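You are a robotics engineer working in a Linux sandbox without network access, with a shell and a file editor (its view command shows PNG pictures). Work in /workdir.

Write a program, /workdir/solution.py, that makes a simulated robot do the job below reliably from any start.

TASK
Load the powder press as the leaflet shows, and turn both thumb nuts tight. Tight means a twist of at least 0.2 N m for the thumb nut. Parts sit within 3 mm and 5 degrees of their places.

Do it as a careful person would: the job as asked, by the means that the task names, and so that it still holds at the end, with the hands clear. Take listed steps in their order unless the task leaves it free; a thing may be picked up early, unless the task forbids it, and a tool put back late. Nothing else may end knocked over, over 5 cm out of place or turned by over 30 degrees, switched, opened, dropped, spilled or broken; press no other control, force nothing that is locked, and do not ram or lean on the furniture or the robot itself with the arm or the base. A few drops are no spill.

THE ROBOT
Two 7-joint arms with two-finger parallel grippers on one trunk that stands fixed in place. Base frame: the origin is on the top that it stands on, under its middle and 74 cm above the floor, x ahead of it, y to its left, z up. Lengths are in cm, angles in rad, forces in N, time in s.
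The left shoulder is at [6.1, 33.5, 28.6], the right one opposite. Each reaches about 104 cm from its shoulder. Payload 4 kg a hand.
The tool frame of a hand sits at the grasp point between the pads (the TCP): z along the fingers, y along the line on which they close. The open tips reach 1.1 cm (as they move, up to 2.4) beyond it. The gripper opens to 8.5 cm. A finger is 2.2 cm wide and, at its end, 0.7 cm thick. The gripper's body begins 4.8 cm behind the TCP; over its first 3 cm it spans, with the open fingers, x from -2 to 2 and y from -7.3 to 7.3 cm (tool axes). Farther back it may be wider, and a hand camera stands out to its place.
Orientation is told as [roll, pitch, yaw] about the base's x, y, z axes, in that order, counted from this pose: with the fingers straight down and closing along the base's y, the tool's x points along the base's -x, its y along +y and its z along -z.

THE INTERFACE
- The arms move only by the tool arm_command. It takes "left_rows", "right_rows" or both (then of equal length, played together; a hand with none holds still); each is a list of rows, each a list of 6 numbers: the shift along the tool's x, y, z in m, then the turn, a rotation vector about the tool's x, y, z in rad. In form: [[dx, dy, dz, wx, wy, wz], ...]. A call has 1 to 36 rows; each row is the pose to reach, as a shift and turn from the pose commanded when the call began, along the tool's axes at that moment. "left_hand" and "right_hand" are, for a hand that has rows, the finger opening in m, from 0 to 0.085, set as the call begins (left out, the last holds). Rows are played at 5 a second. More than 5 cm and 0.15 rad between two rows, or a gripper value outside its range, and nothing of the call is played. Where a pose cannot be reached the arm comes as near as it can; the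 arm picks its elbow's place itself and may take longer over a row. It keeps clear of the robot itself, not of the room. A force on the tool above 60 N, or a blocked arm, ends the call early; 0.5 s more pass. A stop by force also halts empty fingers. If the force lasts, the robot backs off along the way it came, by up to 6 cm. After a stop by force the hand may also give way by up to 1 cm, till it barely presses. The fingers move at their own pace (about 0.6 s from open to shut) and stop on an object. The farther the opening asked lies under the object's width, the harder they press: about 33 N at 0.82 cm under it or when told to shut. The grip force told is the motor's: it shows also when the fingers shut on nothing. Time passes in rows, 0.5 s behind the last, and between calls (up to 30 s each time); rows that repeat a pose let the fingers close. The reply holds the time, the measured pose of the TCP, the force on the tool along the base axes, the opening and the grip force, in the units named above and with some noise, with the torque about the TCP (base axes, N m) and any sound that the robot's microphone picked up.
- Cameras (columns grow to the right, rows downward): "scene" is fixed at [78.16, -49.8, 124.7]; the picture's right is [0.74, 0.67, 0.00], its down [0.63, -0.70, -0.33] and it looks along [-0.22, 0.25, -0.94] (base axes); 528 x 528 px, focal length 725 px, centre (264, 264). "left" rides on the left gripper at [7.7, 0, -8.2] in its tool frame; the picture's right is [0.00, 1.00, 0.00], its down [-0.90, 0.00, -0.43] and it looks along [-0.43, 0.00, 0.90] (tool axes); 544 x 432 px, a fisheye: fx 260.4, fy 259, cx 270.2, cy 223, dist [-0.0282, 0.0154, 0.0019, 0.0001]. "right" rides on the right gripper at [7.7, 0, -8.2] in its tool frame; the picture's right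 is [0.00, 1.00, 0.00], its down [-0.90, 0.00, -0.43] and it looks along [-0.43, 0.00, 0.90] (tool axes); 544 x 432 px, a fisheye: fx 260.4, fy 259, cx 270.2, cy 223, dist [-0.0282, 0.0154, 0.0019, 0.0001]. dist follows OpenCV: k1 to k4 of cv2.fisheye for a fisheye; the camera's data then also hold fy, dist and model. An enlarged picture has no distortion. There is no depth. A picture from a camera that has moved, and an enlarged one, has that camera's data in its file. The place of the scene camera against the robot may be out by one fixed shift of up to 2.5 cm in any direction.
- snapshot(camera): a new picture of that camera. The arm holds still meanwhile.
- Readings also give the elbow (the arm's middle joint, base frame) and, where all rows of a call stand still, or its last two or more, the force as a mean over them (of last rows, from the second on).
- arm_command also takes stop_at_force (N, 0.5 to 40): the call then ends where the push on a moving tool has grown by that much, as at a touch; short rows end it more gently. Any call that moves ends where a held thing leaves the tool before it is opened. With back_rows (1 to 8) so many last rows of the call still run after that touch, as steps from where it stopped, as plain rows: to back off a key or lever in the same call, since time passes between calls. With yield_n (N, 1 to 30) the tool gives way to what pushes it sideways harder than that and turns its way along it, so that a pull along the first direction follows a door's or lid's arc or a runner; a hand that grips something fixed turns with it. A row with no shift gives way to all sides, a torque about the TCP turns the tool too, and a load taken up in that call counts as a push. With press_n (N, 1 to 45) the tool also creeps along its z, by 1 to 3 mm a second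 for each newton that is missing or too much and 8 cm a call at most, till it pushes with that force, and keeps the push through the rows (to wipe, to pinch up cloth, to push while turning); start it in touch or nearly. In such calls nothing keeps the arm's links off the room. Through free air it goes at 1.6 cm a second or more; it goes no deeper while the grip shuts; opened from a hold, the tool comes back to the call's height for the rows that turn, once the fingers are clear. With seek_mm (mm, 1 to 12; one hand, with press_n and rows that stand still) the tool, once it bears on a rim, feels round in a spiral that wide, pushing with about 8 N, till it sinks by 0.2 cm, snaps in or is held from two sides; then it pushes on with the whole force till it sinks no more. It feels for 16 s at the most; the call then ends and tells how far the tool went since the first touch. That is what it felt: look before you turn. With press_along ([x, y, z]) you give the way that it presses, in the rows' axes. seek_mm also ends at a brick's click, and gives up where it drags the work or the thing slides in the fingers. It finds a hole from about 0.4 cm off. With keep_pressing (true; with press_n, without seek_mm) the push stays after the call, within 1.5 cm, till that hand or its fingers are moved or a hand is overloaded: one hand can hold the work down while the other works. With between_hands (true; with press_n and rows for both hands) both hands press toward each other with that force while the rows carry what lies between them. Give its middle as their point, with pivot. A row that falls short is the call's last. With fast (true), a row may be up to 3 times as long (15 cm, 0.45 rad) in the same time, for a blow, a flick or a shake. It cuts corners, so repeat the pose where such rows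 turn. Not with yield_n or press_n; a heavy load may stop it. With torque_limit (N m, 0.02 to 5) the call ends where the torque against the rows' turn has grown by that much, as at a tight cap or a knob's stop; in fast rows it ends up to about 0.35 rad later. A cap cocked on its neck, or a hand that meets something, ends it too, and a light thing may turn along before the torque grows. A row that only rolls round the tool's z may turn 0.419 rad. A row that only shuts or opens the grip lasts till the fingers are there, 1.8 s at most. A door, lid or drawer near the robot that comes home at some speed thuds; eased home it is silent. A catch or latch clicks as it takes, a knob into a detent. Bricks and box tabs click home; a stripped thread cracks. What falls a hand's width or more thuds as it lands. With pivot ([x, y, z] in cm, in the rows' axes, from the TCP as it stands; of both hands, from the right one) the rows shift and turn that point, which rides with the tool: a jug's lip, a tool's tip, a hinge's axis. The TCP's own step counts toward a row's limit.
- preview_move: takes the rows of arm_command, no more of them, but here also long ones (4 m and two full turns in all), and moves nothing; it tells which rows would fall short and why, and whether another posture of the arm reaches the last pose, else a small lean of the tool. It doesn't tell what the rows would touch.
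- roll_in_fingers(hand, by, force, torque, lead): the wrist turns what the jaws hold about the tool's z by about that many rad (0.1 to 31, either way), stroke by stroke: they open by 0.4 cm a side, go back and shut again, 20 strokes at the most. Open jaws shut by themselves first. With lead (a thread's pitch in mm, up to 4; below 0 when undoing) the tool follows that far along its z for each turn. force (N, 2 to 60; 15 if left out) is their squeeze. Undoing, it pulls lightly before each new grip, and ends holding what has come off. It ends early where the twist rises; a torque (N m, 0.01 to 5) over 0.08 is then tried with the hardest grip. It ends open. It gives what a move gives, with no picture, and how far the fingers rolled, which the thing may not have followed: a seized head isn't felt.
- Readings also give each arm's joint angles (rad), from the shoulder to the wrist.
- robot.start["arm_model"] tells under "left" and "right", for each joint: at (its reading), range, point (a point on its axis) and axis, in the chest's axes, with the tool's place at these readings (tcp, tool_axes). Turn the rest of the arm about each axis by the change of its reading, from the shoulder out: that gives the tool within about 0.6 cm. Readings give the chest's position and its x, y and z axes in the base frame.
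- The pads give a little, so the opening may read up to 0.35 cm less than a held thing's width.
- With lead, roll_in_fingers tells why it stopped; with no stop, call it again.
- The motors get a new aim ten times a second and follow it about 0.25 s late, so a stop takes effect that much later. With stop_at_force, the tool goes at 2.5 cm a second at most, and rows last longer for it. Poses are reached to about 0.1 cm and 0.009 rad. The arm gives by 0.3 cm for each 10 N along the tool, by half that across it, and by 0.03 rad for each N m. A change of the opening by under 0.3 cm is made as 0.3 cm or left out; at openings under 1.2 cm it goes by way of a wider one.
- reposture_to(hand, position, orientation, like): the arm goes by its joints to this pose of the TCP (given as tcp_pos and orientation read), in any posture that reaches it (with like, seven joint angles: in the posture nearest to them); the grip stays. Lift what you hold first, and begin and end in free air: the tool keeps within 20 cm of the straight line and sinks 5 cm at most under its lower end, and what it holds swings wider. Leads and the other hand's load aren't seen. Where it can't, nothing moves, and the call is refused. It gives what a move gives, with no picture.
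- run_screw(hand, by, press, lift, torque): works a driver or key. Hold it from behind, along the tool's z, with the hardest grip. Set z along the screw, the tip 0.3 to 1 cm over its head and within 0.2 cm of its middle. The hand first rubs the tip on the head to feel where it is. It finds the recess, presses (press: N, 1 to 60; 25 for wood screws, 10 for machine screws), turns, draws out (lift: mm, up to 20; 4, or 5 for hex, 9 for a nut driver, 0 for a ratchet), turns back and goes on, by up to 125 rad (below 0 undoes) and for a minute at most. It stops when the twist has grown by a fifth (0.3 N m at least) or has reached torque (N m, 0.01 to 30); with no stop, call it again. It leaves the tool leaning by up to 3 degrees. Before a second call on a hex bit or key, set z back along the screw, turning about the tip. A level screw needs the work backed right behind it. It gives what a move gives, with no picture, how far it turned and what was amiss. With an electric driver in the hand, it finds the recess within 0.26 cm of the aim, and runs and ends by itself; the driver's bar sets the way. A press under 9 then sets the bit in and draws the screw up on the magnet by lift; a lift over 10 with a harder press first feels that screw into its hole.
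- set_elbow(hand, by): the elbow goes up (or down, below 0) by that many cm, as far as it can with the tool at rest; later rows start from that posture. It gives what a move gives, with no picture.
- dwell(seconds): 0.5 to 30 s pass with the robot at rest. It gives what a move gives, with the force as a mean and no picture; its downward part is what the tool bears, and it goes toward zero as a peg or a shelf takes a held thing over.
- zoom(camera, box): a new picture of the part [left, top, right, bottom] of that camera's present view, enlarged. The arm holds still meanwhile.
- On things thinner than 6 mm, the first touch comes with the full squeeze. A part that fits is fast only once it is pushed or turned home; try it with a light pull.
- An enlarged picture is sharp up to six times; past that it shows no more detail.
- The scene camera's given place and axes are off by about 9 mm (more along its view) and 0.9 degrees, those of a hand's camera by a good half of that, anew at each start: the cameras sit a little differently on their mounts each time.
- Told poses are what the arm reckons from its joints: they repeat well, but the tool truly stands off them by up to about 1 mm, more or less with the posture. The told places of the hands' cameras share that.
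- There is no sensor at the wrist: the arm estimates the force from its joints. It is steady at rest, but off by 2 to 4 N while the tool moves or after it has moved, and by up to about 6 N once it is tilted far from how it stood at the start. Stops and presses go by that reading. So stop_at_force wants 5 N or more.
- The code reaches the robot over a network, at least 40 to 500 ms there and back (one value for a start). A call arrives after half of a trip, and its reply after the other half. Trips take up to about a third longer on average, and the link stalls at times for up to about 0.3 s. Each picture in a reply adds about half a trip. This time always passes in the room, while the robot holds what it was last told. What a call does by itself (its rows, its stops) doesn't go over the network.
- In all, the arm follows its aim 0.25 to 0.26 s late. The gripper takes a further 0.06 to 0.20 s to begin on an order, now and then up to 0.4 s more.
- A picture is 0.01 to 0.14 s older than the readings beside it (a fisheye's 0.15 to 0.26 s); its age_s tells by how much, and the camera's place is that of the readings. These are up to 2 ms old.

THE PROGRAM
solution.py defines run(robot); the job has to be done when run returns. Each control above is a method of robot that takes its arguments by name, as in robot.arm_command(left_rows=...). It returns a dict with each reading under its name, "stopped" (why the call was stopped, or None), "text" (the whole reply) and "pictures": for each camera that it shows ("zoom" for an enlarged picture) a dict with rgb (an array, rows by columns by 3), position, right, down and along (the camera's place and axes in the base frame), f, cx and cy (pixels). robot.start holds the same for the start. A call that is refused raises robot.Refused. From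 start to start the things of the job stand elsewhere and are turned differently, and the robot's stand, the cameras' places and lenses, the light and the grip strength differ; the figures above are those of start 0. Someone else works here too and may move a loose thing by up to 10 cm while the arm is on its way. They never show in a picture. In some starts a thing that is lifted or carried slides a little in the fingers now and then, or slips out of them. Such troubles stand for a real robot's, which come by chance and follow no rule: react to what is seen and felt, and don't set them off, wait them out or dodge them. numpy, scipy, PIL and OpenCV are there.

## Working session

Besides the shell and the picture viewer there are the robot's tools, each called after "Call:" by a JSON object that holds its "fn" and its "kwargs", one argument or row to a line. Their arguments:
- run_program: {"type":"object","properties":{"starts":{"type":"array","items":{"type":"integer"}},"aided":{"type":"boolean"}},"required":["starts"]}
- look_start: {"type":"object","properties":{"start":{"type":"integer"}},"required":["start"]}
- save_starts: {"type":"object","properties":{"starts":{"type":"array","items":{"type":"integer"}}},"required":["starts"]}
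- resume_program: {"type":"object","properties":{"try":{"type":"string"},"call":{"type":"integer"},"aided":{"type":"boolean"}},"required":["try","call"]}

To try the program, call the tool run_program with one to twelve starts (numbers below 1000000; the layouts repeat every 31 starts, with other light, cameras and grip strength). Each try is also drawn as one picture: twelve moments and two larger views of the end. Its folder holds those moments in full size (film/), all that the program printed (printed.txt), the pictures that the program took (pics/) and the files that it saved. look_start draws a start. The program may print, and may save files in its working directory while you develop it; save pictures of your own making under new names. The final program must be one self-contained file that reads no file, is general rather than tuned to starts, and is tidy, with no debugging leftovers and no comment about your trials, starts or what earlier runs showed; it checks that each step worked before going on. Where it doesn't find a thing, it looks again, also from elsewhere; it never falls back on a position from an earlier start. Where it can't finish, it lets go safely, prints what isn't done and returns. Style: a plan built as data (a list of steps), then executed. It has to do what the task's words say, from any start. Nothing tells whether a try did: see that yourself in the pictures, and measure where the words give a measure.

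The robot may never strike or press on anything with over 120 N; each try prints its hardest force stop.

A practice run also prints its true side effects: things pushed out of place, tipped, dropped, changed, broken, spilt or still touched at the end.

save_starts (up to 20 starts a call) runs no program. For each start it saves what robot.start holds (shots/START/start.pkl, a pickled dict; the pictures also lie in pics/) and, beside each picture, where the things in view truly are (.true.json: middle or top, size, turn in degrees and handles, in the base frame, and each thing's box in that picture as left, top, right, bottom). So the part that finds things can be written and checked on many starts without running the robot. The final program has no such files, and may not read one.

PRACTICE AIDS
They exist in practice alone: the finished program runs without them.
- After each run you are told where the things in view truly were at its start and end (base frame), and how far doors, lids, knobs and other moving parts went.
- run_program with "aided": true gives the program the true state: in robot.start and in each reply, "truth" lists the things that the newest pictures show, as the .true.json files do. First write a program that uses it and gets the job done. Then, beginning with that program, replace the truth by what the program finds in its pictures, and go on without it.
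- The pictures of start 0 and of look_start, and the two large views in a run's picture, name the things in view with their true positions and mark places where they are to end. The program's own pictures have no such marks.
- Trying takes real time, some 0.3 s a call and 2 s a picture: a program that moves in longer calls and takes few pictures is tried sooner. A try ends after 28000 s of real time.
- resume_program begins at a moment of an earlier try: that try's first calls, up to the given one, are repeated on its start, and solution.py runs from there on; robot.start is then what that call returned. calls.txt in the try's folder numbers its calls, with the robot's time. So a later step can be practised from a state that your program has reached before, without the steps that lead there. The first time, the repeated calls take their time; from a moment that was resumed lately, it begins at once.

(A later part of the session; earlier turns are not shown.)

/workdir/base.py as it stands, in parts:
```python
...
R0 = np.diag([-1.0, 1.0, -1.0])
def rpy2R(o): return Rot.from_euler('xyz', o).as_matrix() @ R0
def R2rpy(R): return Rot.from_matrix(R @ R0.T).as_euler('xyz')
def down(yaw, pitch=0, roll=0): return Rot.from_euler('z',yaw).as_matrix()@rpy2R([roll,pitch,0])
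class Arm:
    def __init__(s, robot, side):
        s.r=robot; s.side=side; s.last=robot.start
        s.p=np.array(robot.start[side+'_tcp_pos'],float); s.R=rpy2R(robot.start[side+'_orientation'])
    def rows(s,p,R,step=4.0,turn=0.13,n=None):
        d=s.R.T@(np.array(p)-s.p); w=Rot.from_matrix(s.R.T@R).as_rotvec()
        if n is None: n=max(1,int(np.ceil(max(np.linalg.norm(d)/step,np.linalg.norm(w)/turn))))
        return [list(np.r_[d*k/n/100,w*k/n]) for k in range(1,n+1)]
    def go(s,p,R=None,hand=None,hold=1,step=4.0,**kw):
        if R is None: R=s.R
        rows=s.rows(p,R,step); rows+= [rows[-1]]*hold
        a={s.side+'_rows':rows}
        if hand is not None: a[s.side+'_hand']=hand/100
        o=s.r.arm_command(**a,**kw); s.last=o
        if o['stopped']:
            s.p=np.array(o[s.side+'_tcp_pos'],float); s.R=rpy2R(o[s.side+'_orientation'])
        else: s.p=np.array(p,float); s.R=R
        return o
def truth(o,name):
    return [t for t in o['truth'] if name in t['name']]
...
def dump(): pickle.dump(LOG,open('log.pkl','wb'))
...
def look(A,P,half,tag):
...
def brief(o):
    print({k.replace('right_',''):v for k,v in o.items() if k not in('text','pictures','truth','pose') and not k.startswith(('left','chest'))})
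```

View /workdir/pics/m1.png

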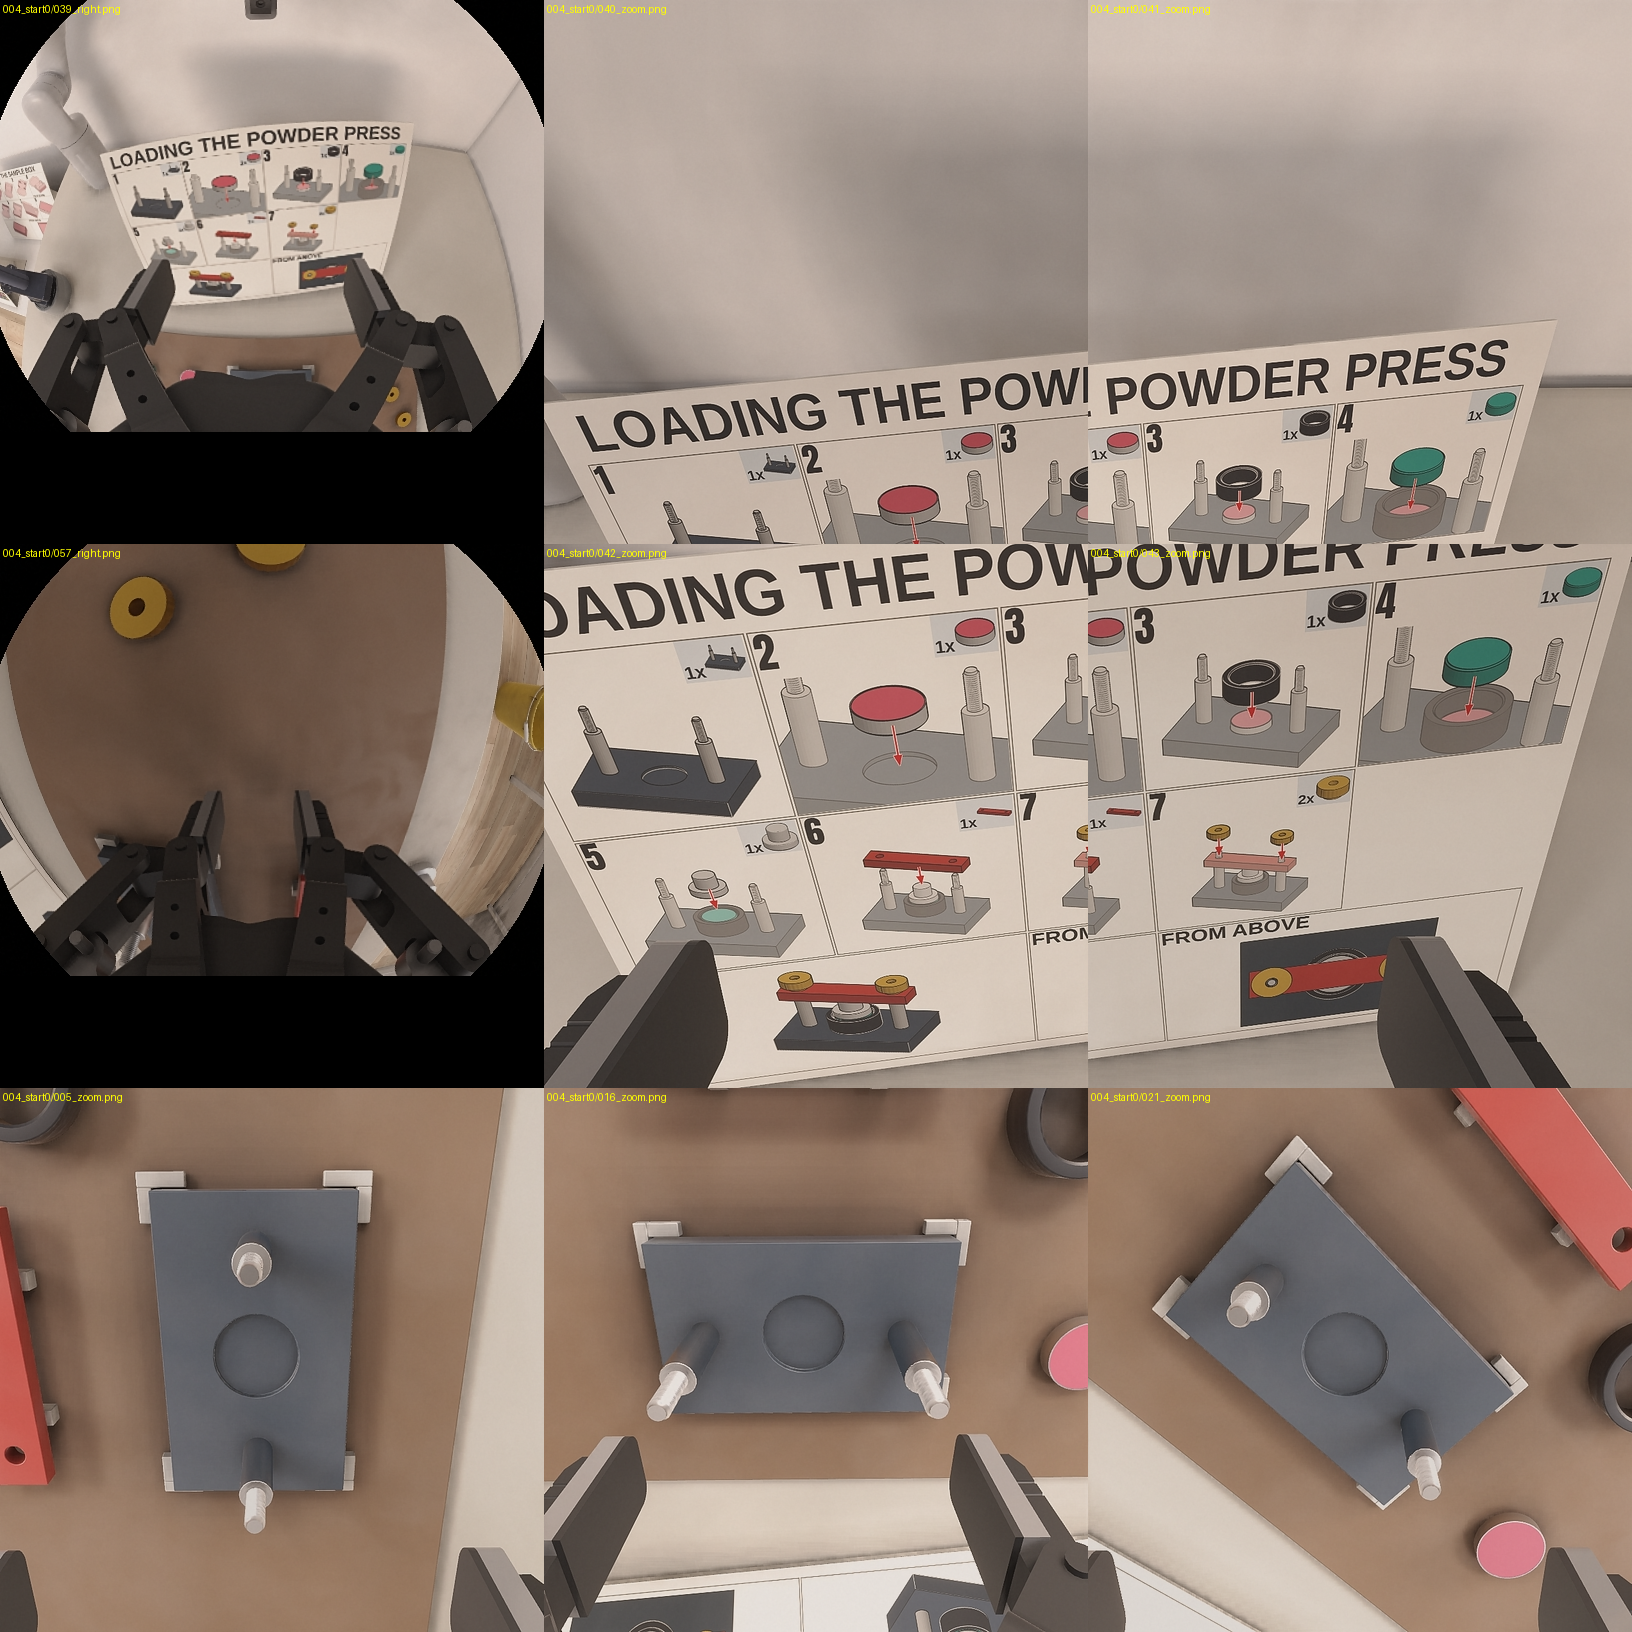

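```bash
cd /workdir; cat > geo.py <<'E'
# development tool: measure part geometry by fitting edges in many views
import numpy as np, cv2, pickle
from scipy.spatial.transform import Rotation as Rot
from scipy.ndimage import map_coordinates
from PIL import Image
np.set_printoptions(precision=3,suppress=True,linewidth=170)
def rv(w): return Rot.from_rotvec(w).as_matrix()
class V:
    def __init__(s,c):
        s.p=np.array(c['position']); R=np.c_[c['right'],c['down'],c['along']]; u,_,v=np.linalg.svd(R); s.R=u@v
        s.f,s.c=c['f'],np.array([c['cx'],c['cy']]); s.rgb=c['rgb']
        s.img=cv2.GaussianBlur(np.log(c['rgb'].astype(np.float32)+20),(0,0),0.8)
    def pose(s,cal): return s.p+s.R@cal[:3], s.R@rv(cal[3:6])
    def proj(s,P,cal):
        p,R=s.pose(cal); q=(P-p)@R
        return s.c-0.5+(cal[7:9] if len(cal)>7 else 0)+s.f*(1+(cal[6] if len(cal)>6 else 0))*q[:,:2]/q[:,2:]
def circle(x,y,r,z,n=48):
    a=np.arange(n)*2*np.pi/n
    return np.c_[x+r*np.cos(a),y+r*np.sin(a),np.full(n,z)],np.c_[-np.sin(a),np.cos(a),0*a]
def seg(a,b,n=20):
    a,b=np.array(a,float),np.array(b,float); t=(np.arange(n)[:,None]+.5)/n
    return a+(b-a)*t,np.tile((b-a)/np.linalg.norm(b-a),(n,1))
def sides(x,y,r,z0,z1,eye,n=8):
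    d=eye[:2]-[x,y]; a=np.arctan2(d[1],d[0]); b=np.arccos(min(1,r/np.linalg.norm(d)))
    return [seg([x+r*np.cos(t),y+r*np.sin(t),z0],[x+r*np.cos(t),y+r*np.sin(t),z1],n) for t in (a+b,a-b)]
def cyl(P,x,y,r,z0,z1,m=0.03): return (np.hypot(P[...,0]-x,P[...,1]-y)<r-m)&(P[...,2]>z0+m)&(P[...,2]<z1-m)
def visible(P,eye,inside):
    d=eye-P; d/=np.linalg.norm(d,axis=1)[:,None]
    return ~inside(P[:,None]+d[:,None]*np.arange(.08,10,.08)[None,:,None]).any(1)
def search(v,uv,n,rad):
    s=np.arange(-rad-1,rad+1.01,.5); t=np.c_[-n[:,1],n[:,0]]
    prof=0
    for o in (-2,-1,0,1,2):
        q=uv[:,None]+n[:,None]*s[None,:,None]+t[:,None]*o
        prof=prof+cv2.remap(v.img,q[...,0].astype(np.float32),q[...,1].astype(np.float32),cv2.INTER_LINEAR,borderMode=cv2.BORDER_REPLICATE)/5
    g=np.linalg.norm(prof[:,2:]-prof[:,:-2],axis=2); s=s[1:-1]
    pk=(g[:,1:-1]>=g[:,:-2])&(g[:,1:-1]>g[:,2:])
    sc=np.where(pk,np.sqrt(g[:,1:-1])*np.exp(-.5*(s[1:-1]/(rad*.8))**2),0); k=sc.argmax(1)+1; i=np.arange(len(k))
    a,b,c=g[i,k-1],g[i,k],g[i,k+1]
    return s[k]+.5*.5*(a-c)/np.minimum(a-2*b+c,-1e-9)*pk[i,k-1], b*pk[i,k-1]
def fit(views,model,x,free,rads,out=None,sig=None):
    """model(x,view)->(P world,T world,vis,cal)"""
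    x=dict(x); x0=dict(x)
    for rad in rads:
        D=[]
        for v in views:
            P,T,vis,cal=model(x,v,True); uv=v.proj(P,cal); t=v.proj(P+.01*T,cal)-uv; t/=np.linalg.norm(t,axis=1)[:,None]; n=np.c_[t[:,1],-t[:,0]]
            ok=vis&(uv>3).all(1)&(uv[:,0]<v.rgb.shape[1]-4)&(uv[:,1]<v.rgb.shape[0]-4)
            off,g=search(v,uv,n,rad); D.append((ok&(g>.02),uv+n*off[:,None],n,ok))
        def res(x):
            r=[]
            for v,(ok,tg,n,_) in zip(views,D):
                P,T,_,cal=model(x,v,False); r.append(((v.proj(P,cal)-tg)*n).sum(1)[ok])
            return np.concatenate(r)
        r=res(x); J=np.array([(res({**x,k:x[k]+1e-4})-r)/1e-4 for k in free]).T; d=np.zeros(len(free))
        for it in range(8):
            w=1/(1+((r+J@d)/max(.5,rad*.25))**2)
            H=(J*w[:,None]).T@J+np.eye(len(free))*1; d=-np.linalg.solve(H,(J*w[:,None]).T@r)
        for k,dd in zip(free,d): x[k]+=dd
    r=res(x); print('n',len(r),'med',np.median(abs(r)),'per view',np.array([np.median(abs(q)) for q in np.split(r,np.cumsum([d[0].sum() for d in D])[:-1])]))
    sd=np.sqrt(np.diag(np.linalg.inv(H)))
    print(' '.join(f'{k}={x[k]:.4f}' for k,s in zip(free,sd)))
    if out:
        ims=[]
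        for v,d in zip(views,D):
            P,T,vis,cal=model(x,v,True); im=cv2.resize(v.rgb,None,fx=1.5,fy=1.5,interpolation=cv2.INTER_CUBIC)
            for q in v.proj(P,cal)[vis]: cv2.circle(im,tuple(np.round(((q+.5)*1.5-.5)*16).astype(int).tolist()),14,(0,255,0),-1,cv2.LINE_AA,4)
            ims.append(im)
        Image.fromarray(np.hstack([ims[i] for i in out[1]])).save(out[0])
    return x
CAL=['tx','ty','tz','wx','wy','wz','df','du','dv']
def cal_of(x): return np.array([x.get(k,0.) for k in CAL])
def bed(x,v,vis):
    cal=cal_of(x); R=rv([0,0,x['yaw']]); o=np.array([x['x'],x['y'],0]); eye=(v.pose(cal)[0]-o)@R
    a,b,z=x['L']/2,x['W']/2,x['top']
    E=[seg([-a,-b,z],[a,-b,z],30),seg([-a,b,z],[a,b,z],30),seg([-a,-b,z],[-a,b,z]),seg([a,-b,z],[a,b,z]),circle(0,0,x['rr'],z)]
    for s in (-x['sx'],x['sx']):
        E+=[circle(s,0,x['r1'],x['z1'],24),circle(s,0,x['r3'],x['z2'],16)]+sides(s,0,x['r2'],x['z1']+.3,x['z2']-.3,eye)+sides(s,0,x['r1'],z+1,x['z1'],eye)
    P=np.vstack([e[0] for e in E]);T=np.vstack([e[1] for e in E])
    def inside(Q):
        Q=Q.copy();Q[...,0]=abs(Q[...,0]); return cyl(Q,x['sx'],0,x['r1'],z,x['z1'])|cyl(Q,x['sx'],0,x['r2'],z,x['z2']-.1)
    return P@R.T+o,T@R.T,visible(P,eye,inside) if vis else None,cal
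BED=dict(x=50.5,y=-14.2,yaw=0,L=13.6,W=8.4,top=2.4,rr=1.9,sx=4.7,r1=.7,z1=6.7,r2=.4,r3=.3,z2=9.4,**{k:0. for k in CAL})
if __name__=='__main__':
    L=pickle.load(open('runs/004_start0/log.pkl','rb'))
    vs=[V(d['pictures']['zoom']) for d in L if d['tag']=='bed']
    x=fit(vs,bed,BED,CAL[:6]+['x','y','yaw'],[20,20,14,14,10,8])
    x=fit(vs,bed,x,CAL[:6]+['x','y','yaw','L','W','rr','sx','r1','z1','r2','r3','z2'],[8,8,6,6,4,3,3,2],('pics/f.png',[1,5]))
    x=fit(vs,bed,x,CAL+['x','y','yaw','L','W','rr','sx','r1','z1','r2','r3','z2'],[3,2,2])
E
python3 geo.py
```

```text
n 3889 med 0.8505148835975651 per view [0.674 0.761 1.077 0.876 1.163 0.968 1.044 1.198 0.576 0.545 0.811 1.13  0.783 0.647]
tx=0.7454 ty=0.1984 tz=-0.4319 wx=-0.0124 wy=-0.0074 wz=0.0246 x=50.4354 y=-14.2085 yaw=-0.0199
n 3855 med 0.3871260637783511 per view [0.325 0.414 0.231 0.382 0.389 0.283 0.309 0.513 0.37  0.396 0.518 0.547 0.373 0.375]
tx=0.0534 ty=0.2278 tz=-0.2795 wx=-0.0090 wy=0.0316 wz=-0.0549 x=50.4402 y=-14.2027 yaw=0.0685 L=13.5814 W=8.3928 rr=1.9072 sx=4.5977 r1=0.6931 z1=6.7679 r2=0.4029 r3=0.3273 z2=9.1672
n 3853 med 0.3770688785483519 per view [0.317 0.427 0.228 0.357 0.409 0.271 0.282 0.429 0.368 0.367 0.52  0.58  0.362 0.358]
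tx=0.5641 ty=0.2886 tz=-0.3088 wx=-0.0116 wy=0.0050 wz=0.0024 df=-0.0051 du=1.1749 dv=1.8567 x=50.4379 y=-14.2047 yaw=0.0042 L=13.6622 W=8.4289 rr=1.9191 sx=4.6219 r1=0.6969 z1=6.7977 r2=0.4049 r3=0.3237 z2=9.2196
```

View /workdir/pics/f.png

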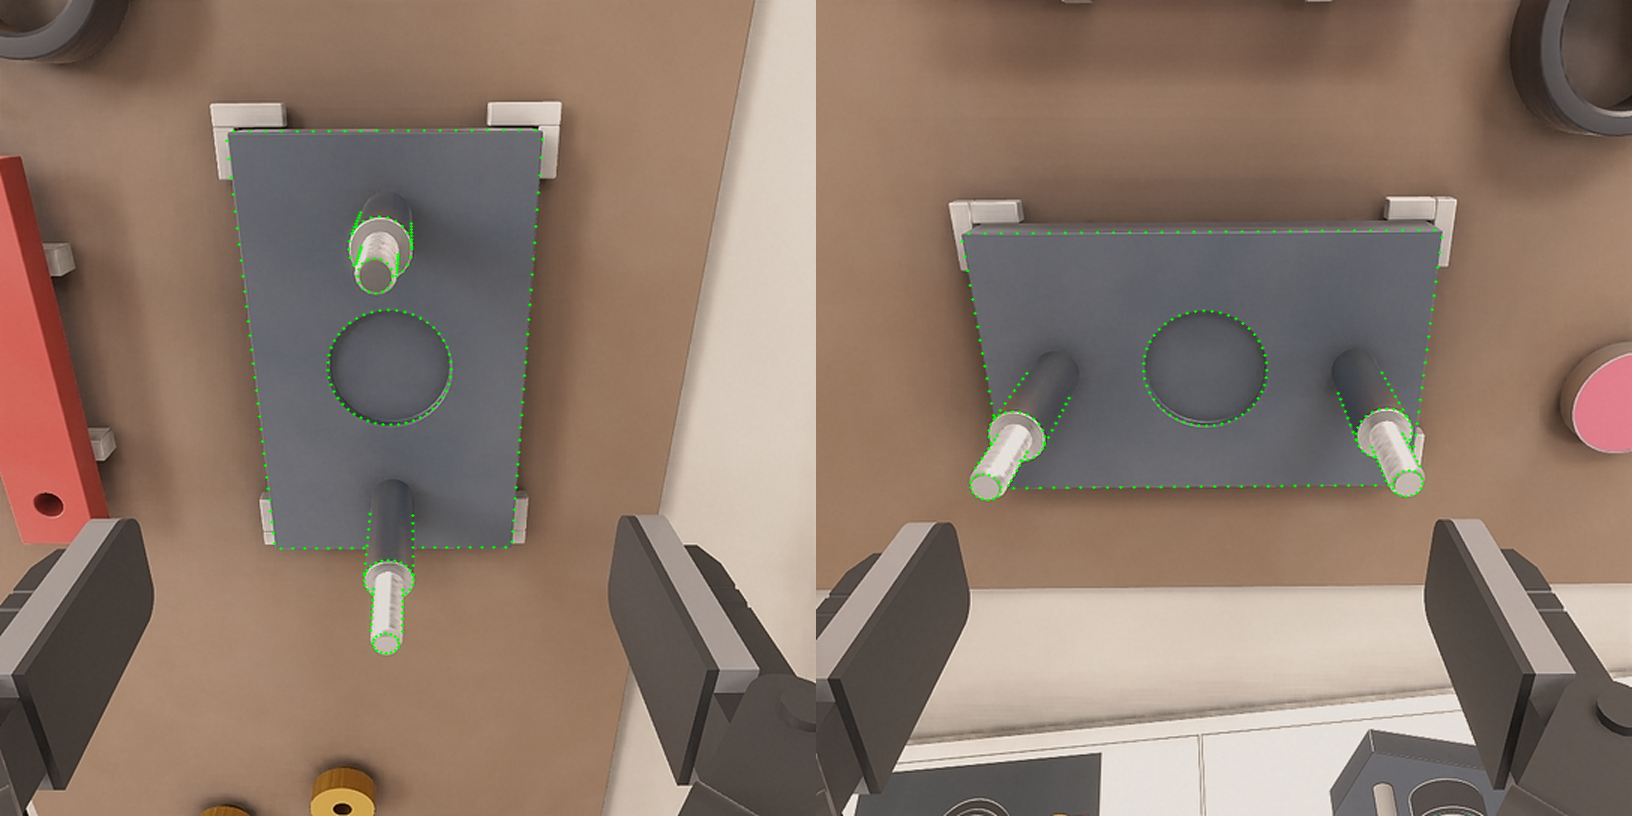

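```bash
cd /workdir; cat > e3.py <<'E'
def tip(w): return 1.07+np.sqrt(5.75**2-(3.7-(8.5-w)/2)**2)-4.4
def run(robot):
    L=Arm(robot,'left'); A=Arm(robot,'right')
    o=L.go([50,20,42])
    T=robot.start['truth']
    B=np.array([*[t for t in T if 'bed' in t['name']][0]['centre'][:2],0])
    D=down(np.pi)
    A.go(B+[0,-10,24],down(np.pi/2)); A.go(B+[0,-10,24],D)
    for dx,dy,z,yaw in ((-6,-7,15,np.pi),(5,5,15,np.pi),(-4,-6,14,np.pi/2),(5,2,20,np.pi*1.5),(0,0,13,np.pi)):
        A.go(B+[dx,dy,z],down(yaw),hold=2); look(A,B+[0,0,4.5],115,'bed')
    nuts=[t for t in T if 'nut' in t['name']]
    get=lambda n:[t for t in T if n in t['name']][0]
    plan=[('pan',get('pan'),3.7,.45,2.3,0),('ring',get('ring'),5,.6,2.6,0),('tile',get('tile'),3.6,.7,3.3,0),('plunger',get('plunger'),2.2,1.3,4.5,0),
          ('bridge',get('bridge'),2.6,.25,7.0,0),('nut',nuts[0],3,.45,9.3,-4.6),('nut',nuts[1],3,.45,9.3,4.6)]
    for name,t,w,up,zb,dx in plan:
        c=np.array(t['centre']); z0=t['foot_top_z'][0]
        A.go([*A.p[:2],15],D); A.go([*c[:2],15],D,hand=8.5)
        for ex,ey,z,yaw in ((-4,-6,9,np.pi),(-4,6,9,np.pi),(-9,0,9,np.pi),(0,0,8,np.pi)):
            if c[0]>70: ex-=3
            A.go([c[0]+ex,c[1]+ey,z+(4 if name=='bridge' or abs(c[0]+ex-B[0])<10 else 0)],down(yaw),hold=2); look(A,c,100 if name=='bridge' else 60,name)
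        A.go([*c[:2],9],D,hand=w+1.2)
        o=A.go([*c[:2],z0+up+tip(w)],D,step=1.5); brief(o)
        o=A.go(A.p,hand=0,hold=4); brief(o); look(A,A.p-[0,0,2],100 if name=='bridge' else 75,name+'_grip')
        o=A.go([*c[:2],14],D); brief(o); look(A,A.p-[0,0,2],100 if name=='bridge' else 75,name+'_hand')
        g=B+[dx,0,zb+up+tip(w)]
        A.go([*g[:2],14],D); 
        o=A.go(g+[0,0,2.8 if name=='bridge' else 1.5],D,hold=2); look(A,A.p-[0,0,2],120,name+'_over')
        o=A.go(g-[0,0,.5],D,step=.15,hold=0,stop_at_force=6); print(name,'seat',g[2]); brief(o); look(A,A.p-[0,0,2],120,name+'_in')
        if name=='nut':
            for k in range(4):
                o=robot.roll_in_fingers(hand='right',by=31,force=20,torque=0.3,lead=1.25); brief(o)
                A.last=o; A.p=np.array(o['right_tcp_pos']); A.R=rpy2R(o['right_orientation'])
                look(A,A.p-[0,0,2],120,name+'_roll')
                if o['stopped']: break
        o=A.go(A.p,A.R,hand=w+.8,hold=3); brief(o)
        o=A.go(A.p+[0,0,4],hold=2); o=look(A,B+[dx,0,zb+1],120,name+'_done'); print([q for q in o['truth'] if name in q['name']])
    A.go([*A.p[:2],20])
    dump()
E
cat base.py e3.py > solution.py
```

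```text
(no output)
```

Call:
{"fn": "run_program", "kwargs": {
  "starts": [0],
  "aided": true
}}

```text
start 0: the program ran to its end; ended at 199 s after 186 calls; force stops 0; side effects: none; picture: runs/005_start0/film.png
truly, at the start (base frame, cm): blush powder pan middle [36.5, -12.6, 1.3], turned -87.0 degrees; guide ring middle [39.5, -23.3, 1.8], turned 8.0 degrees; pressing tile middle [27.7, -12.3, 1.4], turned -18.0 degrees; plunger middle [52.0, -35.7, 1.2], turned -30.0 degrees; press bridge middle [50.5, -25.7, 2.4], turned 0.0 degrees; thumb nut middle [74.8, -22.7, 1.6], turned 73.0 degrees; thumb nut middle [72.1, -16.8, 1.6], turned 118.0 degrees; press leaflet middle [50.0, 13.1, 13.3], turned 7.0 degrees; press bed middle [50.5, -14.2, 5.1], turned 0.0 degrees; brown work board middle [50.5, -18.2, 0.9], turned 0.0 degrees
truly, at the end (base frame, cm): blush powder pan middle [36.5, -12.6, 1.3], turned -87.0 degrees; guide ring middle [39.5, -23.3, 1.8], turned 8.0 degrees; pressing tile middle [27.7, -12.3, 1.4], turned -18.0 degrees; plunger middle [52.0, -35.7, 1.2], turned -30.0 degrees; press bridge middle [50.5, -25.7, 2.4], turned 0.0 degrees; thumb nut middle [74.8, -22.7, 1.6], turned 73.0 degrees; thumb nut middle [72.1, -16.8, 1.6], turned 118.0 degrees; press leaflet middle [50.0, 13.1, 13.3], turned 7.0 degrees; brown work board middle [50.5, -18.2, 0.9], turned 0.0 degrees
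'orientation': [0.033, 0.005, -1.611], 'contact_force': [0.1, -0.4, -0.7], 'mean force': [-0.08, -0.38, -0.66], 'ft_torque': [0.09, -0.04, 0.04], 'grip_width': 0.0, 'finger_force': 25.5, 'joint angles': [0.84, 1.335, 2.393, 2.285, -0.836, 1.974, -3.056], 'elbow': [34.6, -3.6, 38.0], "right joints allow a turn about the tool's z of": [0.0, -6.283], 'stops so far': 1}
{'stopped': None, 'clock': 186.4, 'tcp_pos': [31.76, -32.39, 24.76], 'orientation': [0.035, 0.005, -1.611], 'contact_force': [0.0, -1.0, -1.6], 'ft_torque': [0.24, -0.08, -0.16], 'grip_width': 0.0, 'finger_force': 25.8, 'joint angles': [0.833, 1.243, 2.498, 2.154, -0.73, 2.051, -3.06], 'elbow': [34.1, -4.59, 41.81], 'right hand out of reach, approached as far as the arm can': 'row 2 (row 2: joint 6, 7 at its end (1 is at the shoulder); short by 0.9 cm and 0.0 rad)', "right joints allow a turn about the tool's z of": [0.0, -6.283], 'stops so far': 1}
nut seat 12.09097875150313
{'stopped': None, 'clock': 192.9, 'tcp_pos': [28.53, -49.28, 22.19], 'orientation': [0.033, 0.005, -1.611], 'contact_force': [-0.1, -0.9, 1.0], 'ft_torque': [0.16, -0.24, 0.18], 'grip_width': 0.0, 'finger_force': 25.2, 'joint angles': [0.375, 1.04, 2.19, 2.164, -0.815, 1.721, -2.738], 'elbow': [40.58, -20.98, 49.42], "right joints allow a turn about the tool's z of": [0.524, -6.283], 'stops so far': 1}
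{'stopped': 'the jaws are shut, and hold nothing', 'clock': 195.0, 'tcp_pos': [28.52, -49.28, 22.2], 'orientation': [0.033, 0.005, -1.611], 'contact_force': [-0.2, -0.8, 1.1], 'mean force': [-0.11, -0.84, 0.98], 'ft_torque': [0.15, -0.24, 0.19], 'grip_width': 0.0, 'finger_force': 25.5, 'joint angles': [0.375, 1.04, 2.19, 2.164, -0.815, 1.721, -2.738], 'elbow': [40.58, -20.98, 49.42], 'stops so far': 1, 'fingers rolled': 0.0, 'strokes': 0}
{'stopped': None, 'clock': 196.8, 'tcp_pos': [28.52, -49.28, 22.2], 'orientation': [0.033, 0.005, -1.611], 'contact_force': [-0.2, -0.9, 0.8], 'mean force': [-0.14, -0.86, 0.97], 'ft_torque': [0.17, -0.24, 0.19], 'grip_width': 3.78, 'finger_force': 0.1, 'joint angles': [0.375, 1.04, 2.19, 2.164, -0.815, 1.721, -2.738], 'elbow': [40.58, -20.98, 49.42], "right joints allow a turn about the tool's z of": [0.524, -6.283], 'stops so far': 1}
[{'name': 'thumb nut', 'centre': [74.8, -22.7, 1.6], 'size': [3.0, 3.0, 1.5], 'yaw': 73.0, 'tilt': 0, 'foot_top_z': [0.8, 2.3]}, {'name': 'thumb nut', 'centre': [72.1, -16.8, 1.6], 'size': [3.0, 3.0, 1.5], 'yaw': 118.0, 'tilt': 0, 'foot_top_z': [0.8, 2.3]}]
```

```bash
cd /workdir; head -c 2500 runs/005_start0/printed.txt; python3 - <<'E'
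import pickle,numpy as np
from base import R2rpy
L=pickle.load(open('runs/005_start0/log.pkl','rb'))
for d in L[:12]: print(d['tag'],d['pose'][0],R2rpy(d['pose'][1]).round(2))
E
```

```text
{'stopped': None, 'clock': 31.7, 'tcp_pos': [51.46, -22.5, 14.2], 'orientation': [0.007, -0.002, -0.531], 'contact_force': [0.3, 0.1, 0.4], 'ft_torque': [0.06, -0.06, 0.17], 'grip_width': 4.91, 'finger_force': 0.0, 'joint angles': [0.976, 1.272, 1.803, 1.724, -1.244, 1.744, -2.861], 'elbow': [29.68, -0.32, 40.29], "right joints allow a turn about the tool's z of": [0.175, -6.283]}
{'stopped': None, 'clock': 33.8, 'tcp_pos': [51.46, -22.5, 14.2], 'orientation': [0.007, -0.002, -0.531], 'contact_force': [0.3, 0.3, 0.4], 'mean force': [0.33, 0.11, 0.45], 'ft_torque': [0.03, -0.06, 0.16], 'grip_width': 0.0, 'finger_force': 26.6, 'joint angles': [0.976, 1.274, 1.803, 1.724, -1.244, 1.744, -2.861], 'elbow': [29.68, -0.32, 40.29], "right joints allow a turn about the tool's z of": [0.175, -6.283]}
{'stopped': None, 'clock': 35.2, 'tcp_pos': [51.37, -22.54, 24.75], 'orientation': [0.007, -0.002, -0.531], 'contact_force': [0.8, -0.8, 1.0], 'ft_torque': [0.22, -0.04, -0.24], 'grip_width': 0.0, 'finger_force': 26.5, 'joint angles': [0.976, 1.075, 1.861, 1.552, -1.068, 1.833, -2.957], 'elbow': [28.0, -2.91, 48.1], "right joints allow a turn about the tool's z of": [0.175, -6.283]}
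pan seat 5.0211159602350675
{'stopped': None, 'clock': 41.7, 'tcp_pos': [40.22, -14.0, 15.21], 'orientation': [0.007, -0.002, -0.531], 'contact_force': [-0.3, -0.5, 1.4], 'ft_torque': [0.17, -0.14, 0.03], 'grip_width': 0.0, 'finger_force': 26.9, 'joint angles': [1.347, 1.246, 1.908, 1.96, -1.145, 1.738, -2.969], 'elbow': [16.2, 5.8, 41.41], "right joints allow a turn about the tool's z of": [0.175, -6.283]}
{'stopped': None, 'clock': 43.7, 'tcp_pos': [40.22, -14.01, 15.2], 'orientation': [0.007, -0.002, -0.531], 'contact_force': [-0.3, -0.5, 1.3], 'mean force': [-0.32, -0.38, 1.41], 'ft_torque': [0.18, -0.15, 0.02], 'grip_width': 4.56, 'finger_force': 0.0, 'joint angles': [1.349, 1.246, 1.908, 1.96, -1.145, 1.738, -2.969], 'elbow': [16.2, 5.8, 41.41], "right joints allow a turn about the tool's z of": [0.175, -6.283]}
[{'name': 'blush powder pan', 'centre': [36.5, -12.6, 1.3], 'size': [3.7, 3.7, 1.0], 'yaw': -87.0, 'tilt': 0, 'foot_top_z': [0.8, 1.8]}]
{'stopped': None, 'clock': 55.5, 'tcp_pos': [41.33, -16.12, 19.33], 'orientation': [0.012, -0.005, -0.52], 'contact_force': [-0.1, 0.5, 1.0], 'ft_torque': [-0.02, -0.2, 0.02], 'grip_width': 6.24, 'finger_force': 0.0, 'joint angles': [1.3, 1.159, 1.948, 1.902, -1.065, 1.759, -2.932], 'elbow': [17.7, 3.99, 44.9], "right joints allow a turn aboutbed [ 44.48 -21.24  15.1 ] [ 0.    0.   -3.14]
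bed [55.46 -9.16 15.07] [ 0.    0.   -3.14]
bed [ 46.45 -20.16  14.12] [ 0.   -0.    1.57]
bed [ 52.46 -14.9   18.07] [ 0.   -0.   -0.54]
bed [ 52.38 -15.    18.08] [ 0.    0.   -0.55]
pan [ 57.99 -19.37  19.78] [ 0.01 -0.   -0.54]
pan [ 51.81 -29.69  19.64] [ 0.01 -0.   -0.54]
pan [ 59.17 -27.03  19.67] [ 0.01 -0.   -0.54]
pan [ 51.48 -22.51  18.73] [ 0.01 -0.   -0.54]
pan_grip [ 51.46 -22.5   14.2 ] [ 0.01 -0.   -0.53]
pan_hand [ 51.37 -22.54  24.75] [ 0.01 -0.   -0.53]
pan_over [ 40.21 -14.02  17.18] [ 0.01 -0.   -0.53]
```

```bash
cd /workdir; python3 - <<'E'
s=open('base.py').read()
a=s.index('class Arm'); b=s.index('def truth')
s=s[:a]+'''def rv(w): return Rot.from_rotvec(w).as_matrix()
def split(R,near):
    z=-R[:,2]; ax=np.cross([0,0,1],z); n=np.linalg.norm(ax); t=ax/n*np.arctan2(n,z[2]) if n>1e-9 else ax
    Z=rv(-t)@R@R0.T; y=np.arctan2(Z[1,0],Z[0,0]); return t,near+(y-near+np.pi)%(2*np.pi)-np.pi
class Arm:
    def __init__(s, robot, side):
        s.r=robot; s.side=side; s.take(robot.start)
    def take(s,o):
        s.last=o; s.p=np.array(o[s.side+'_tcp_pos'],float); s.R=rpy2R(o[s.side+'_orientation']); return o
    def home(s):
        return s.take(s.r.reposture_to(hand='right',position=[50,-28,28],orientation=[0,0,np.pi],like=[0.2,0.45,0.1,1.45,0,1.2,0]))
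    def go(s,p,R=None,hand=None,hold=1,step=4.0,**kw):
        if R is None: R=s.R
        j7=s.last[s.side+'_joint angles'][6]
        t0,y0=split(s.R,np.pi+j7 if s.side=='right' else 0); t1,y1=split(R,y0 if R is s.R or s.side=='left' else np.pi)
        d=np.array(p)-s.p; n=max(1,int(np.ceil(max(np.linalg.norm(d)/step,(abs(y1-y0)+np.linalg.norm(t1-t0))/.13))))
        if abs(y1-y0)>2.6:
            s.go(s.p+d/2,down((y0+y1)/2),hand,0,step); return s.go(p,R,hand,hold,step)
        rows=[list(np.r_[s.R.T@d*k/100,Rot.from_matrix(s.R.T@rv(t0+(t1-t0)*k)@down(y0+(y1-y0)*k)).as_rotvec()]) for k in np.arange(1,n+1)/n]
        rows+= [rows[-1]]*hold
        a={s.side+'_rows':rows}
        if hand is not None: a[s.side+'_hand']=hand/100
        o=s.take(s.r.arm_command(**a,**kw))
        if not o['stopped'] and np.linalg.norm(s.p-p)>.4: print('SHORT',p,o['text'])
        return o
'''+s[b:]
open('base.py','w').write(s)
s=open('e3.py').read()
s=s.replace("A.go(B+[0,-10,24],down(np.pi/2)); A.go(B+[0,-10,24],D)","brief(A.home())").replace("(5,2,20,np.pi*1.5)","(5,2,20,np.pi*1.4)")
s=s.replace("A.go([*g[:2],14],D); ","A.go([*g[:2],15],D); ")
open('e3.py','w').write(s)
E
cat base.py e3.py > solution.py
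```

```text
(no output)
```

Call:
{"fn": "run_program", "kwargs": {
  "starts": [0],
  "aided": true
}}

```text
start 0: the program ran to its end; ended at 568 s after 194 calls; force stops 0; side effects: none; picture: runs/006_start0/film.png
truly, at the start (base frame, cm): blush powder pan middle [36.5, -12.6, 1.3], turned -87.0 degrees; guide ring middle [39.5, -23.3, 1.8], turned 8.0 degrees; pressing tile middle [27.7, -12.3, 1.4], turned -18.0 degrees; plunger middle [52.0, -35.7, 1.2], turned -30.0 degrees; press bridge middle [50.5, -25.7, 2.4], turned 0.0 degrees; thumb nut middle [74.8, -22.7, 1.6], turned 73.0 degrees; thumb nut middle [72.1, -16.8, 1.6], turned 118.0 degrees; press leaflet middle [50.0, 13.1, 13.3], turned 7.0 degrees; press bed middle [50.5, -14.2, 5.1], turned 0.0 degrees; brown work board middle [50.5, -18.2, 0.9], turned 0.0 degrees
truly, at the end (base frame, cm): blush powder pan middle [50.5, -14.3, 2.8], turned -87.0 degrees; guide ring middle [50.4, -14.3, 3.6], turned 9.0 degrees; pressing tile middle [50.5, -14.2, 3.9], turned -20.0 degrees; plunger middle [50.6, -14.2, 5.7], turned -30.0 degrees; press bridge middle [50.4, -14.2, 7.6], turned 0.0 degrees; thumb nut middle [45.9, -14.3, 8.9], turned 61.0 degrees; thumb nut middle [55.1, -14.2, 8.9], turned 104.0 degrees; press bed middle [50.5, -14.2, 5.1], turned 0.0 degrees; brown work board middle [50.5, -18.2, 0.9], turned 0.0 degrees; press leaflet middle [50.0, 13.1, 13.3], turned 7.0 degrees
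, 'joint angles': [0.272, 1.065, 0.119, 0.632, -0.101, 1.447, -0.202], 'elbow': [41.6, -23.59, 48.91], "right joints allow a turn about the tool's z of": [2.967, -3.491]}
nut seat 12.09097875150313
{'stopped': None, 'clock': 381.7, 'tcp_pos': [55.12, -14.2, 11.77], 'orientation': [-0.004, -0.003, 3.142], 'contact_force': [-1.5, 0.1, 2.1], 'ft_torque': [-0.27, -0.23, 0.24], 'grip_width': 2.96, 'finger_force': 33.1, 'joint angles': [0.438, 0.696, 0.131, 1.494, -0.106, 0.962, -0.276], 'elbow': [30.71, -21.99, 60.8], "right joints allow a turn about the tool's z of": [3.491, -4.189]}
{'stopped': None, 'clock': 444.0, 'tcp_pos': [55.17, -14.22, 11.53], 'orientation': [0.007, -0.005, -0.002], 'contact_force': [0.3, -1.3, -0.1], 'mean force': [0.52, -1.37, -0.03], 'ft_torque': [0.11, -0.1, -0.11], 'grip_width': 4.45, 'finger_force': 0.0, 'joint angles': [0.829, 0.813, 0.834, 1.524, -0.658, 1.094, -2.986], 'elbow': [27.39, -10.69, 57.11], 'fingers rolled': 15.708, 'strokes': 6}
{'stopped': None, 'clock': 515.7, 'tcp_pos': [55.14, -14.2, 11.33], 'orientation': [-0.006, -0.007, 0.002], 'contact_force': [-0.3, 0.6, 0.0], 'mean force': [-0.23, 0.39, 0.24], 'ft_torque': [-0.03, -0.09, -0.02], 'grip_width': 4.45, 'finger_force': 0.1, 'joint angles': [0.829, 0.813, 0.82, 1.524, -0.639, 1.082, -3.002], 'elbow': [27.42, -10.7, 57.21], 'fingers rolled': 15.708, 'strokes': 6}
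{'stopped': 'the twist at the wrist rose to the torque asked for', 'clock': 564.3, 'tcp_pos': [55.13, -14.21, 11.21], 'orientation': [-0.003, 0.012, 2.803], 'contact_force': [0.0, -0.9, 0.5], 'mean force': [0.14, -0.78, 0.44], 'ft_torque': [0.19, 0.01, 0.1], 'grip_width': 4.49, 'finger_force': 0.0, 'joint angles': [0.422, 0.695, 0.094, 1.515, -0.068, 0.923, -0.648], 'elbow': [30.82, -22.39, 60.89], 'fingers rolled': 6.51, 'strokes': 5}
{'stopped': None, 'clock': 565.9, 'tcp_pos': [55.13, -14.21, 11.21], 'orientation': [-0.003, 0.012, 2.803], 'contact_force': [0.3, -0.9, 0.4], 'mean force': [0.11, -0.84, 0.43], 'ft_torque': [0.19, 0.06, 0.09], 'grip_width': 3.74, 'finger_force': 0.1, 'joint angles': [0.422, 0.695, 0.094, 1.515, -0.068, 0.923, -0.648], 'elbow': [30.82, -22.39, 60.89], "right joints allow a turn about the tool's z of": [3.142, -4.538]}
[{'name': 'thumb nut', 'centre': [45.9, -14.3, 8.9], 'size': [3.0, 3.0, 1.5], 'yaw': 61.0, 'tilt': 0, 'foot_top_z': [8.2, 9.7]}, {'name': 'thumb nut', 'centre': [55.1, -14.2, 8.9], 'size': [3.0, 3.0, 1.5], 'yaw': 104.0, 'tilt': 0, 'foot_top_z': [8.2, 9.7]}]
```

```bash
cd /workdir; sed -e "s/, 'joint angles.*elbow': \[[^]]*\]//" -e 's/, "right joints allow.*\]//' -e "s/'stopped': None, //" -e "s/, 'mean force[^]]*\]//" -e "s/'size.*yaw/yaw/" runs/006_start0/printed.txt | grep -v '^left\|^right\|^chest' | cut -c1-270 | awk 'NR<=2 || /seat/ {c=2} c>0 {print; c--; next} /rolled|SHORT|out of/ {print}'
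cat > mlog.py <<'E'
import pickle,sys,re,numpy as np
from PIL import Image, ImageDraw
L=pickle.load(open(sys.argv[1],'rb')); pat=sys.argv[2]; cols=int(sys.argv[3]); sz=int(sys.argv[4])
S=[d for d in L if re.fullmatch(pat,d['tag'])]
W=Image.new('RGB',(sz*cols,sz*((len(S)+cols-1)//cols)))
for k,d in enumerate(S):
    im=Image.fromarray(list(d['pictures'].values())[0]['rgb']).resize((sz,sz),Image.LANCZOS); ImageDraw.Draw(im).text((3,3),d['tag'],fill=(255,255,0)); W.paste(im,(sz*(k%cols),sz*(k//cols)))
W.save('pics/m1.png')
E
python3 mlog.py runs/006_start0/log.pkl '(pan|ring|tile|plunger|bridge)_(grip|over|in|done)' 4 380
```

```text
{'clock': 9.4, 'tcp_pos': [49.98, -28.01, 27.97], 'orientation': [0.0, -0.003, 3.14], 'contact_force': [1.2, -1.3, -0.2], 'ft_torque': [0.12, -0.07, -0.01], 'grip_width': 8.5, 'finger_force': 0.0}
{'clock': 37.4, 'tcp_pos': [36.49, -12.59, 3.53], 'orientation': [-0.002, -0.003, 3.142], 'contact_force': [1.0, -0.4, 0.7], 'ft_torque': [-0.11, -0.02, 0.1], 'grip_width': 4.91, 'finger_force': 0.0}
{'clock': 39.3, 'tcp_pos': [36.49, -12.58, 3.57], 'orientation': [-0.003, -0.003, 3.142], 'contact_force': [0.7, 0.1, 0.5], 'ft_torque': [-0.17, -0.08, 0.12], 'grip_width': 3.67, 'finger_force': 32.9}
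pan seat 5.0211159602350675
{'stopped': "stopped in row 14 (right hand): the force on the tool changed by as much as was asked; the commanded pose now lies on the row's line, as far along as the tool got", 'clock': 47.4, 'tcp_pos': [50.51, -14.21, 5.07], 'orientation': [0.005, 0.0, -3.142], 'conta
ring seat 5.279251334519408
{'stopped': "stopped in row 14 (right hand): the force on the tool changed by as much as was asked; the commanded pose now lies on the row's line, as far along as the tool got", 'clock': 72.0, 'tcp_pos': [50.48, -14.24, 5.27], 'orientation': [-0.002, 0.0, -3.134], 'cont
tile seat 6.282486080160912
{'stopped': "stopped in row 10 (right hand): the force on the tool changed by as much as was asked; the commanded pose now lies on the row's line, as far along as the tool got", 'clock': 96.5, 'tcp_pos': [50.51, -14.09, 6.89], 'orientation': [-0.002, 0.002, -3.141], 'co
plunger seat 8.193635208501673
{'stopped': "stopped in row 14 (right hand): the force on the tool changed by as much as was asked; the commanded pose now lies on the row's line, as far along as the tool got", 'clock': 121.7, 'tcp_pos': [50.63, -14.2, 8.15], 'orientation': [-0.002, 0.002, -3.14], 'con
bridge seat 9.620877125495689
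{'stopped': "stopped in row 23 (right hand): the force on the tool changed by as much as was asked; the commanded pose now lies on the row's line, as far along as the tool got", 'clock': 147.6, 'tcp_pos': [50.51, -14.16, 9.66], 'orientation': [-0.003, 0.0, 3.136], 'cont
nut seat 12.09097875150313
{'stopped': "stopped in row 14 (right hand): the force on the tool changed by as much as was asked; the commanded pose now lies on the row's line, as far along as the tool got", 'clock': 173.5, 'tcp_pos': [45.92, -14.29, 11.75], 'orientation': [-0.002, 0.005, -3.14], 'c
{'clock': 236.1, 'tcp_pos': [45.83, -14.3, 11.46], 'orientation': [0.014, -0.002, -0.18], 'contact_force': [2.0, 0.3, -1.0], 'ft_torque': [0.14, 0.05, 0.04], 'grip_width': 4.45, 'finger_force': 0.1, 'fingers rolled': 15.882, 'strokes': 6}
{'clock': 307.7, 'tcp_pos': [45.8, -14.26, 11.22], 'orientation': [0.0, -0.002, -0.195], 'contact_force': [0.5, -1.1, 0.1], 'ft_torque': [0.19, -0.09, -0.07], 'grip_width': 4.45, 'finger_force': 0.1, 'fingers rolled': 15.708, 'strokes': 6}
nut seat 12.09097875150313
{'clock': 381.7, 'tcp_pos': [55.12, -14.2, 11.77], 'orientation': [-0.004, -0.003, 3.142], 'contact_force': [-1.5, 0.1, 2.1], 'ft_torque': [-0.27, -0.23, 0.24], 'grip_width': 2.96, 'finger_force': 33.1}
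{'clock': 444.0, 'tcp_pos': [55.17, -14.22, 11.53], 'orientation': [0.007, -0.005, -0.002], 'contact_force': [0.3, -1.3, -0.1], 'ft_torque': [0.11, -0.1, -0.11], 'grip_width': 4.45, 'finger_force': 0.0, 'fingers rolled': 15.708, 'strokes': 6}
{'clock': 515.7, 'tcp_pos': [55.14, -14.2, 11.33], 'orientation': [-0.006, -0.007, 0.002], 'contact_force': [-0.3, 0.6, 0.0], 'ft_torque': [-0.03, -0.09, -0.02], 'grip_width': 4.45, 'finger_force': 0.1, 'fingers rolled': 15.708, 'strokes': 6}
```

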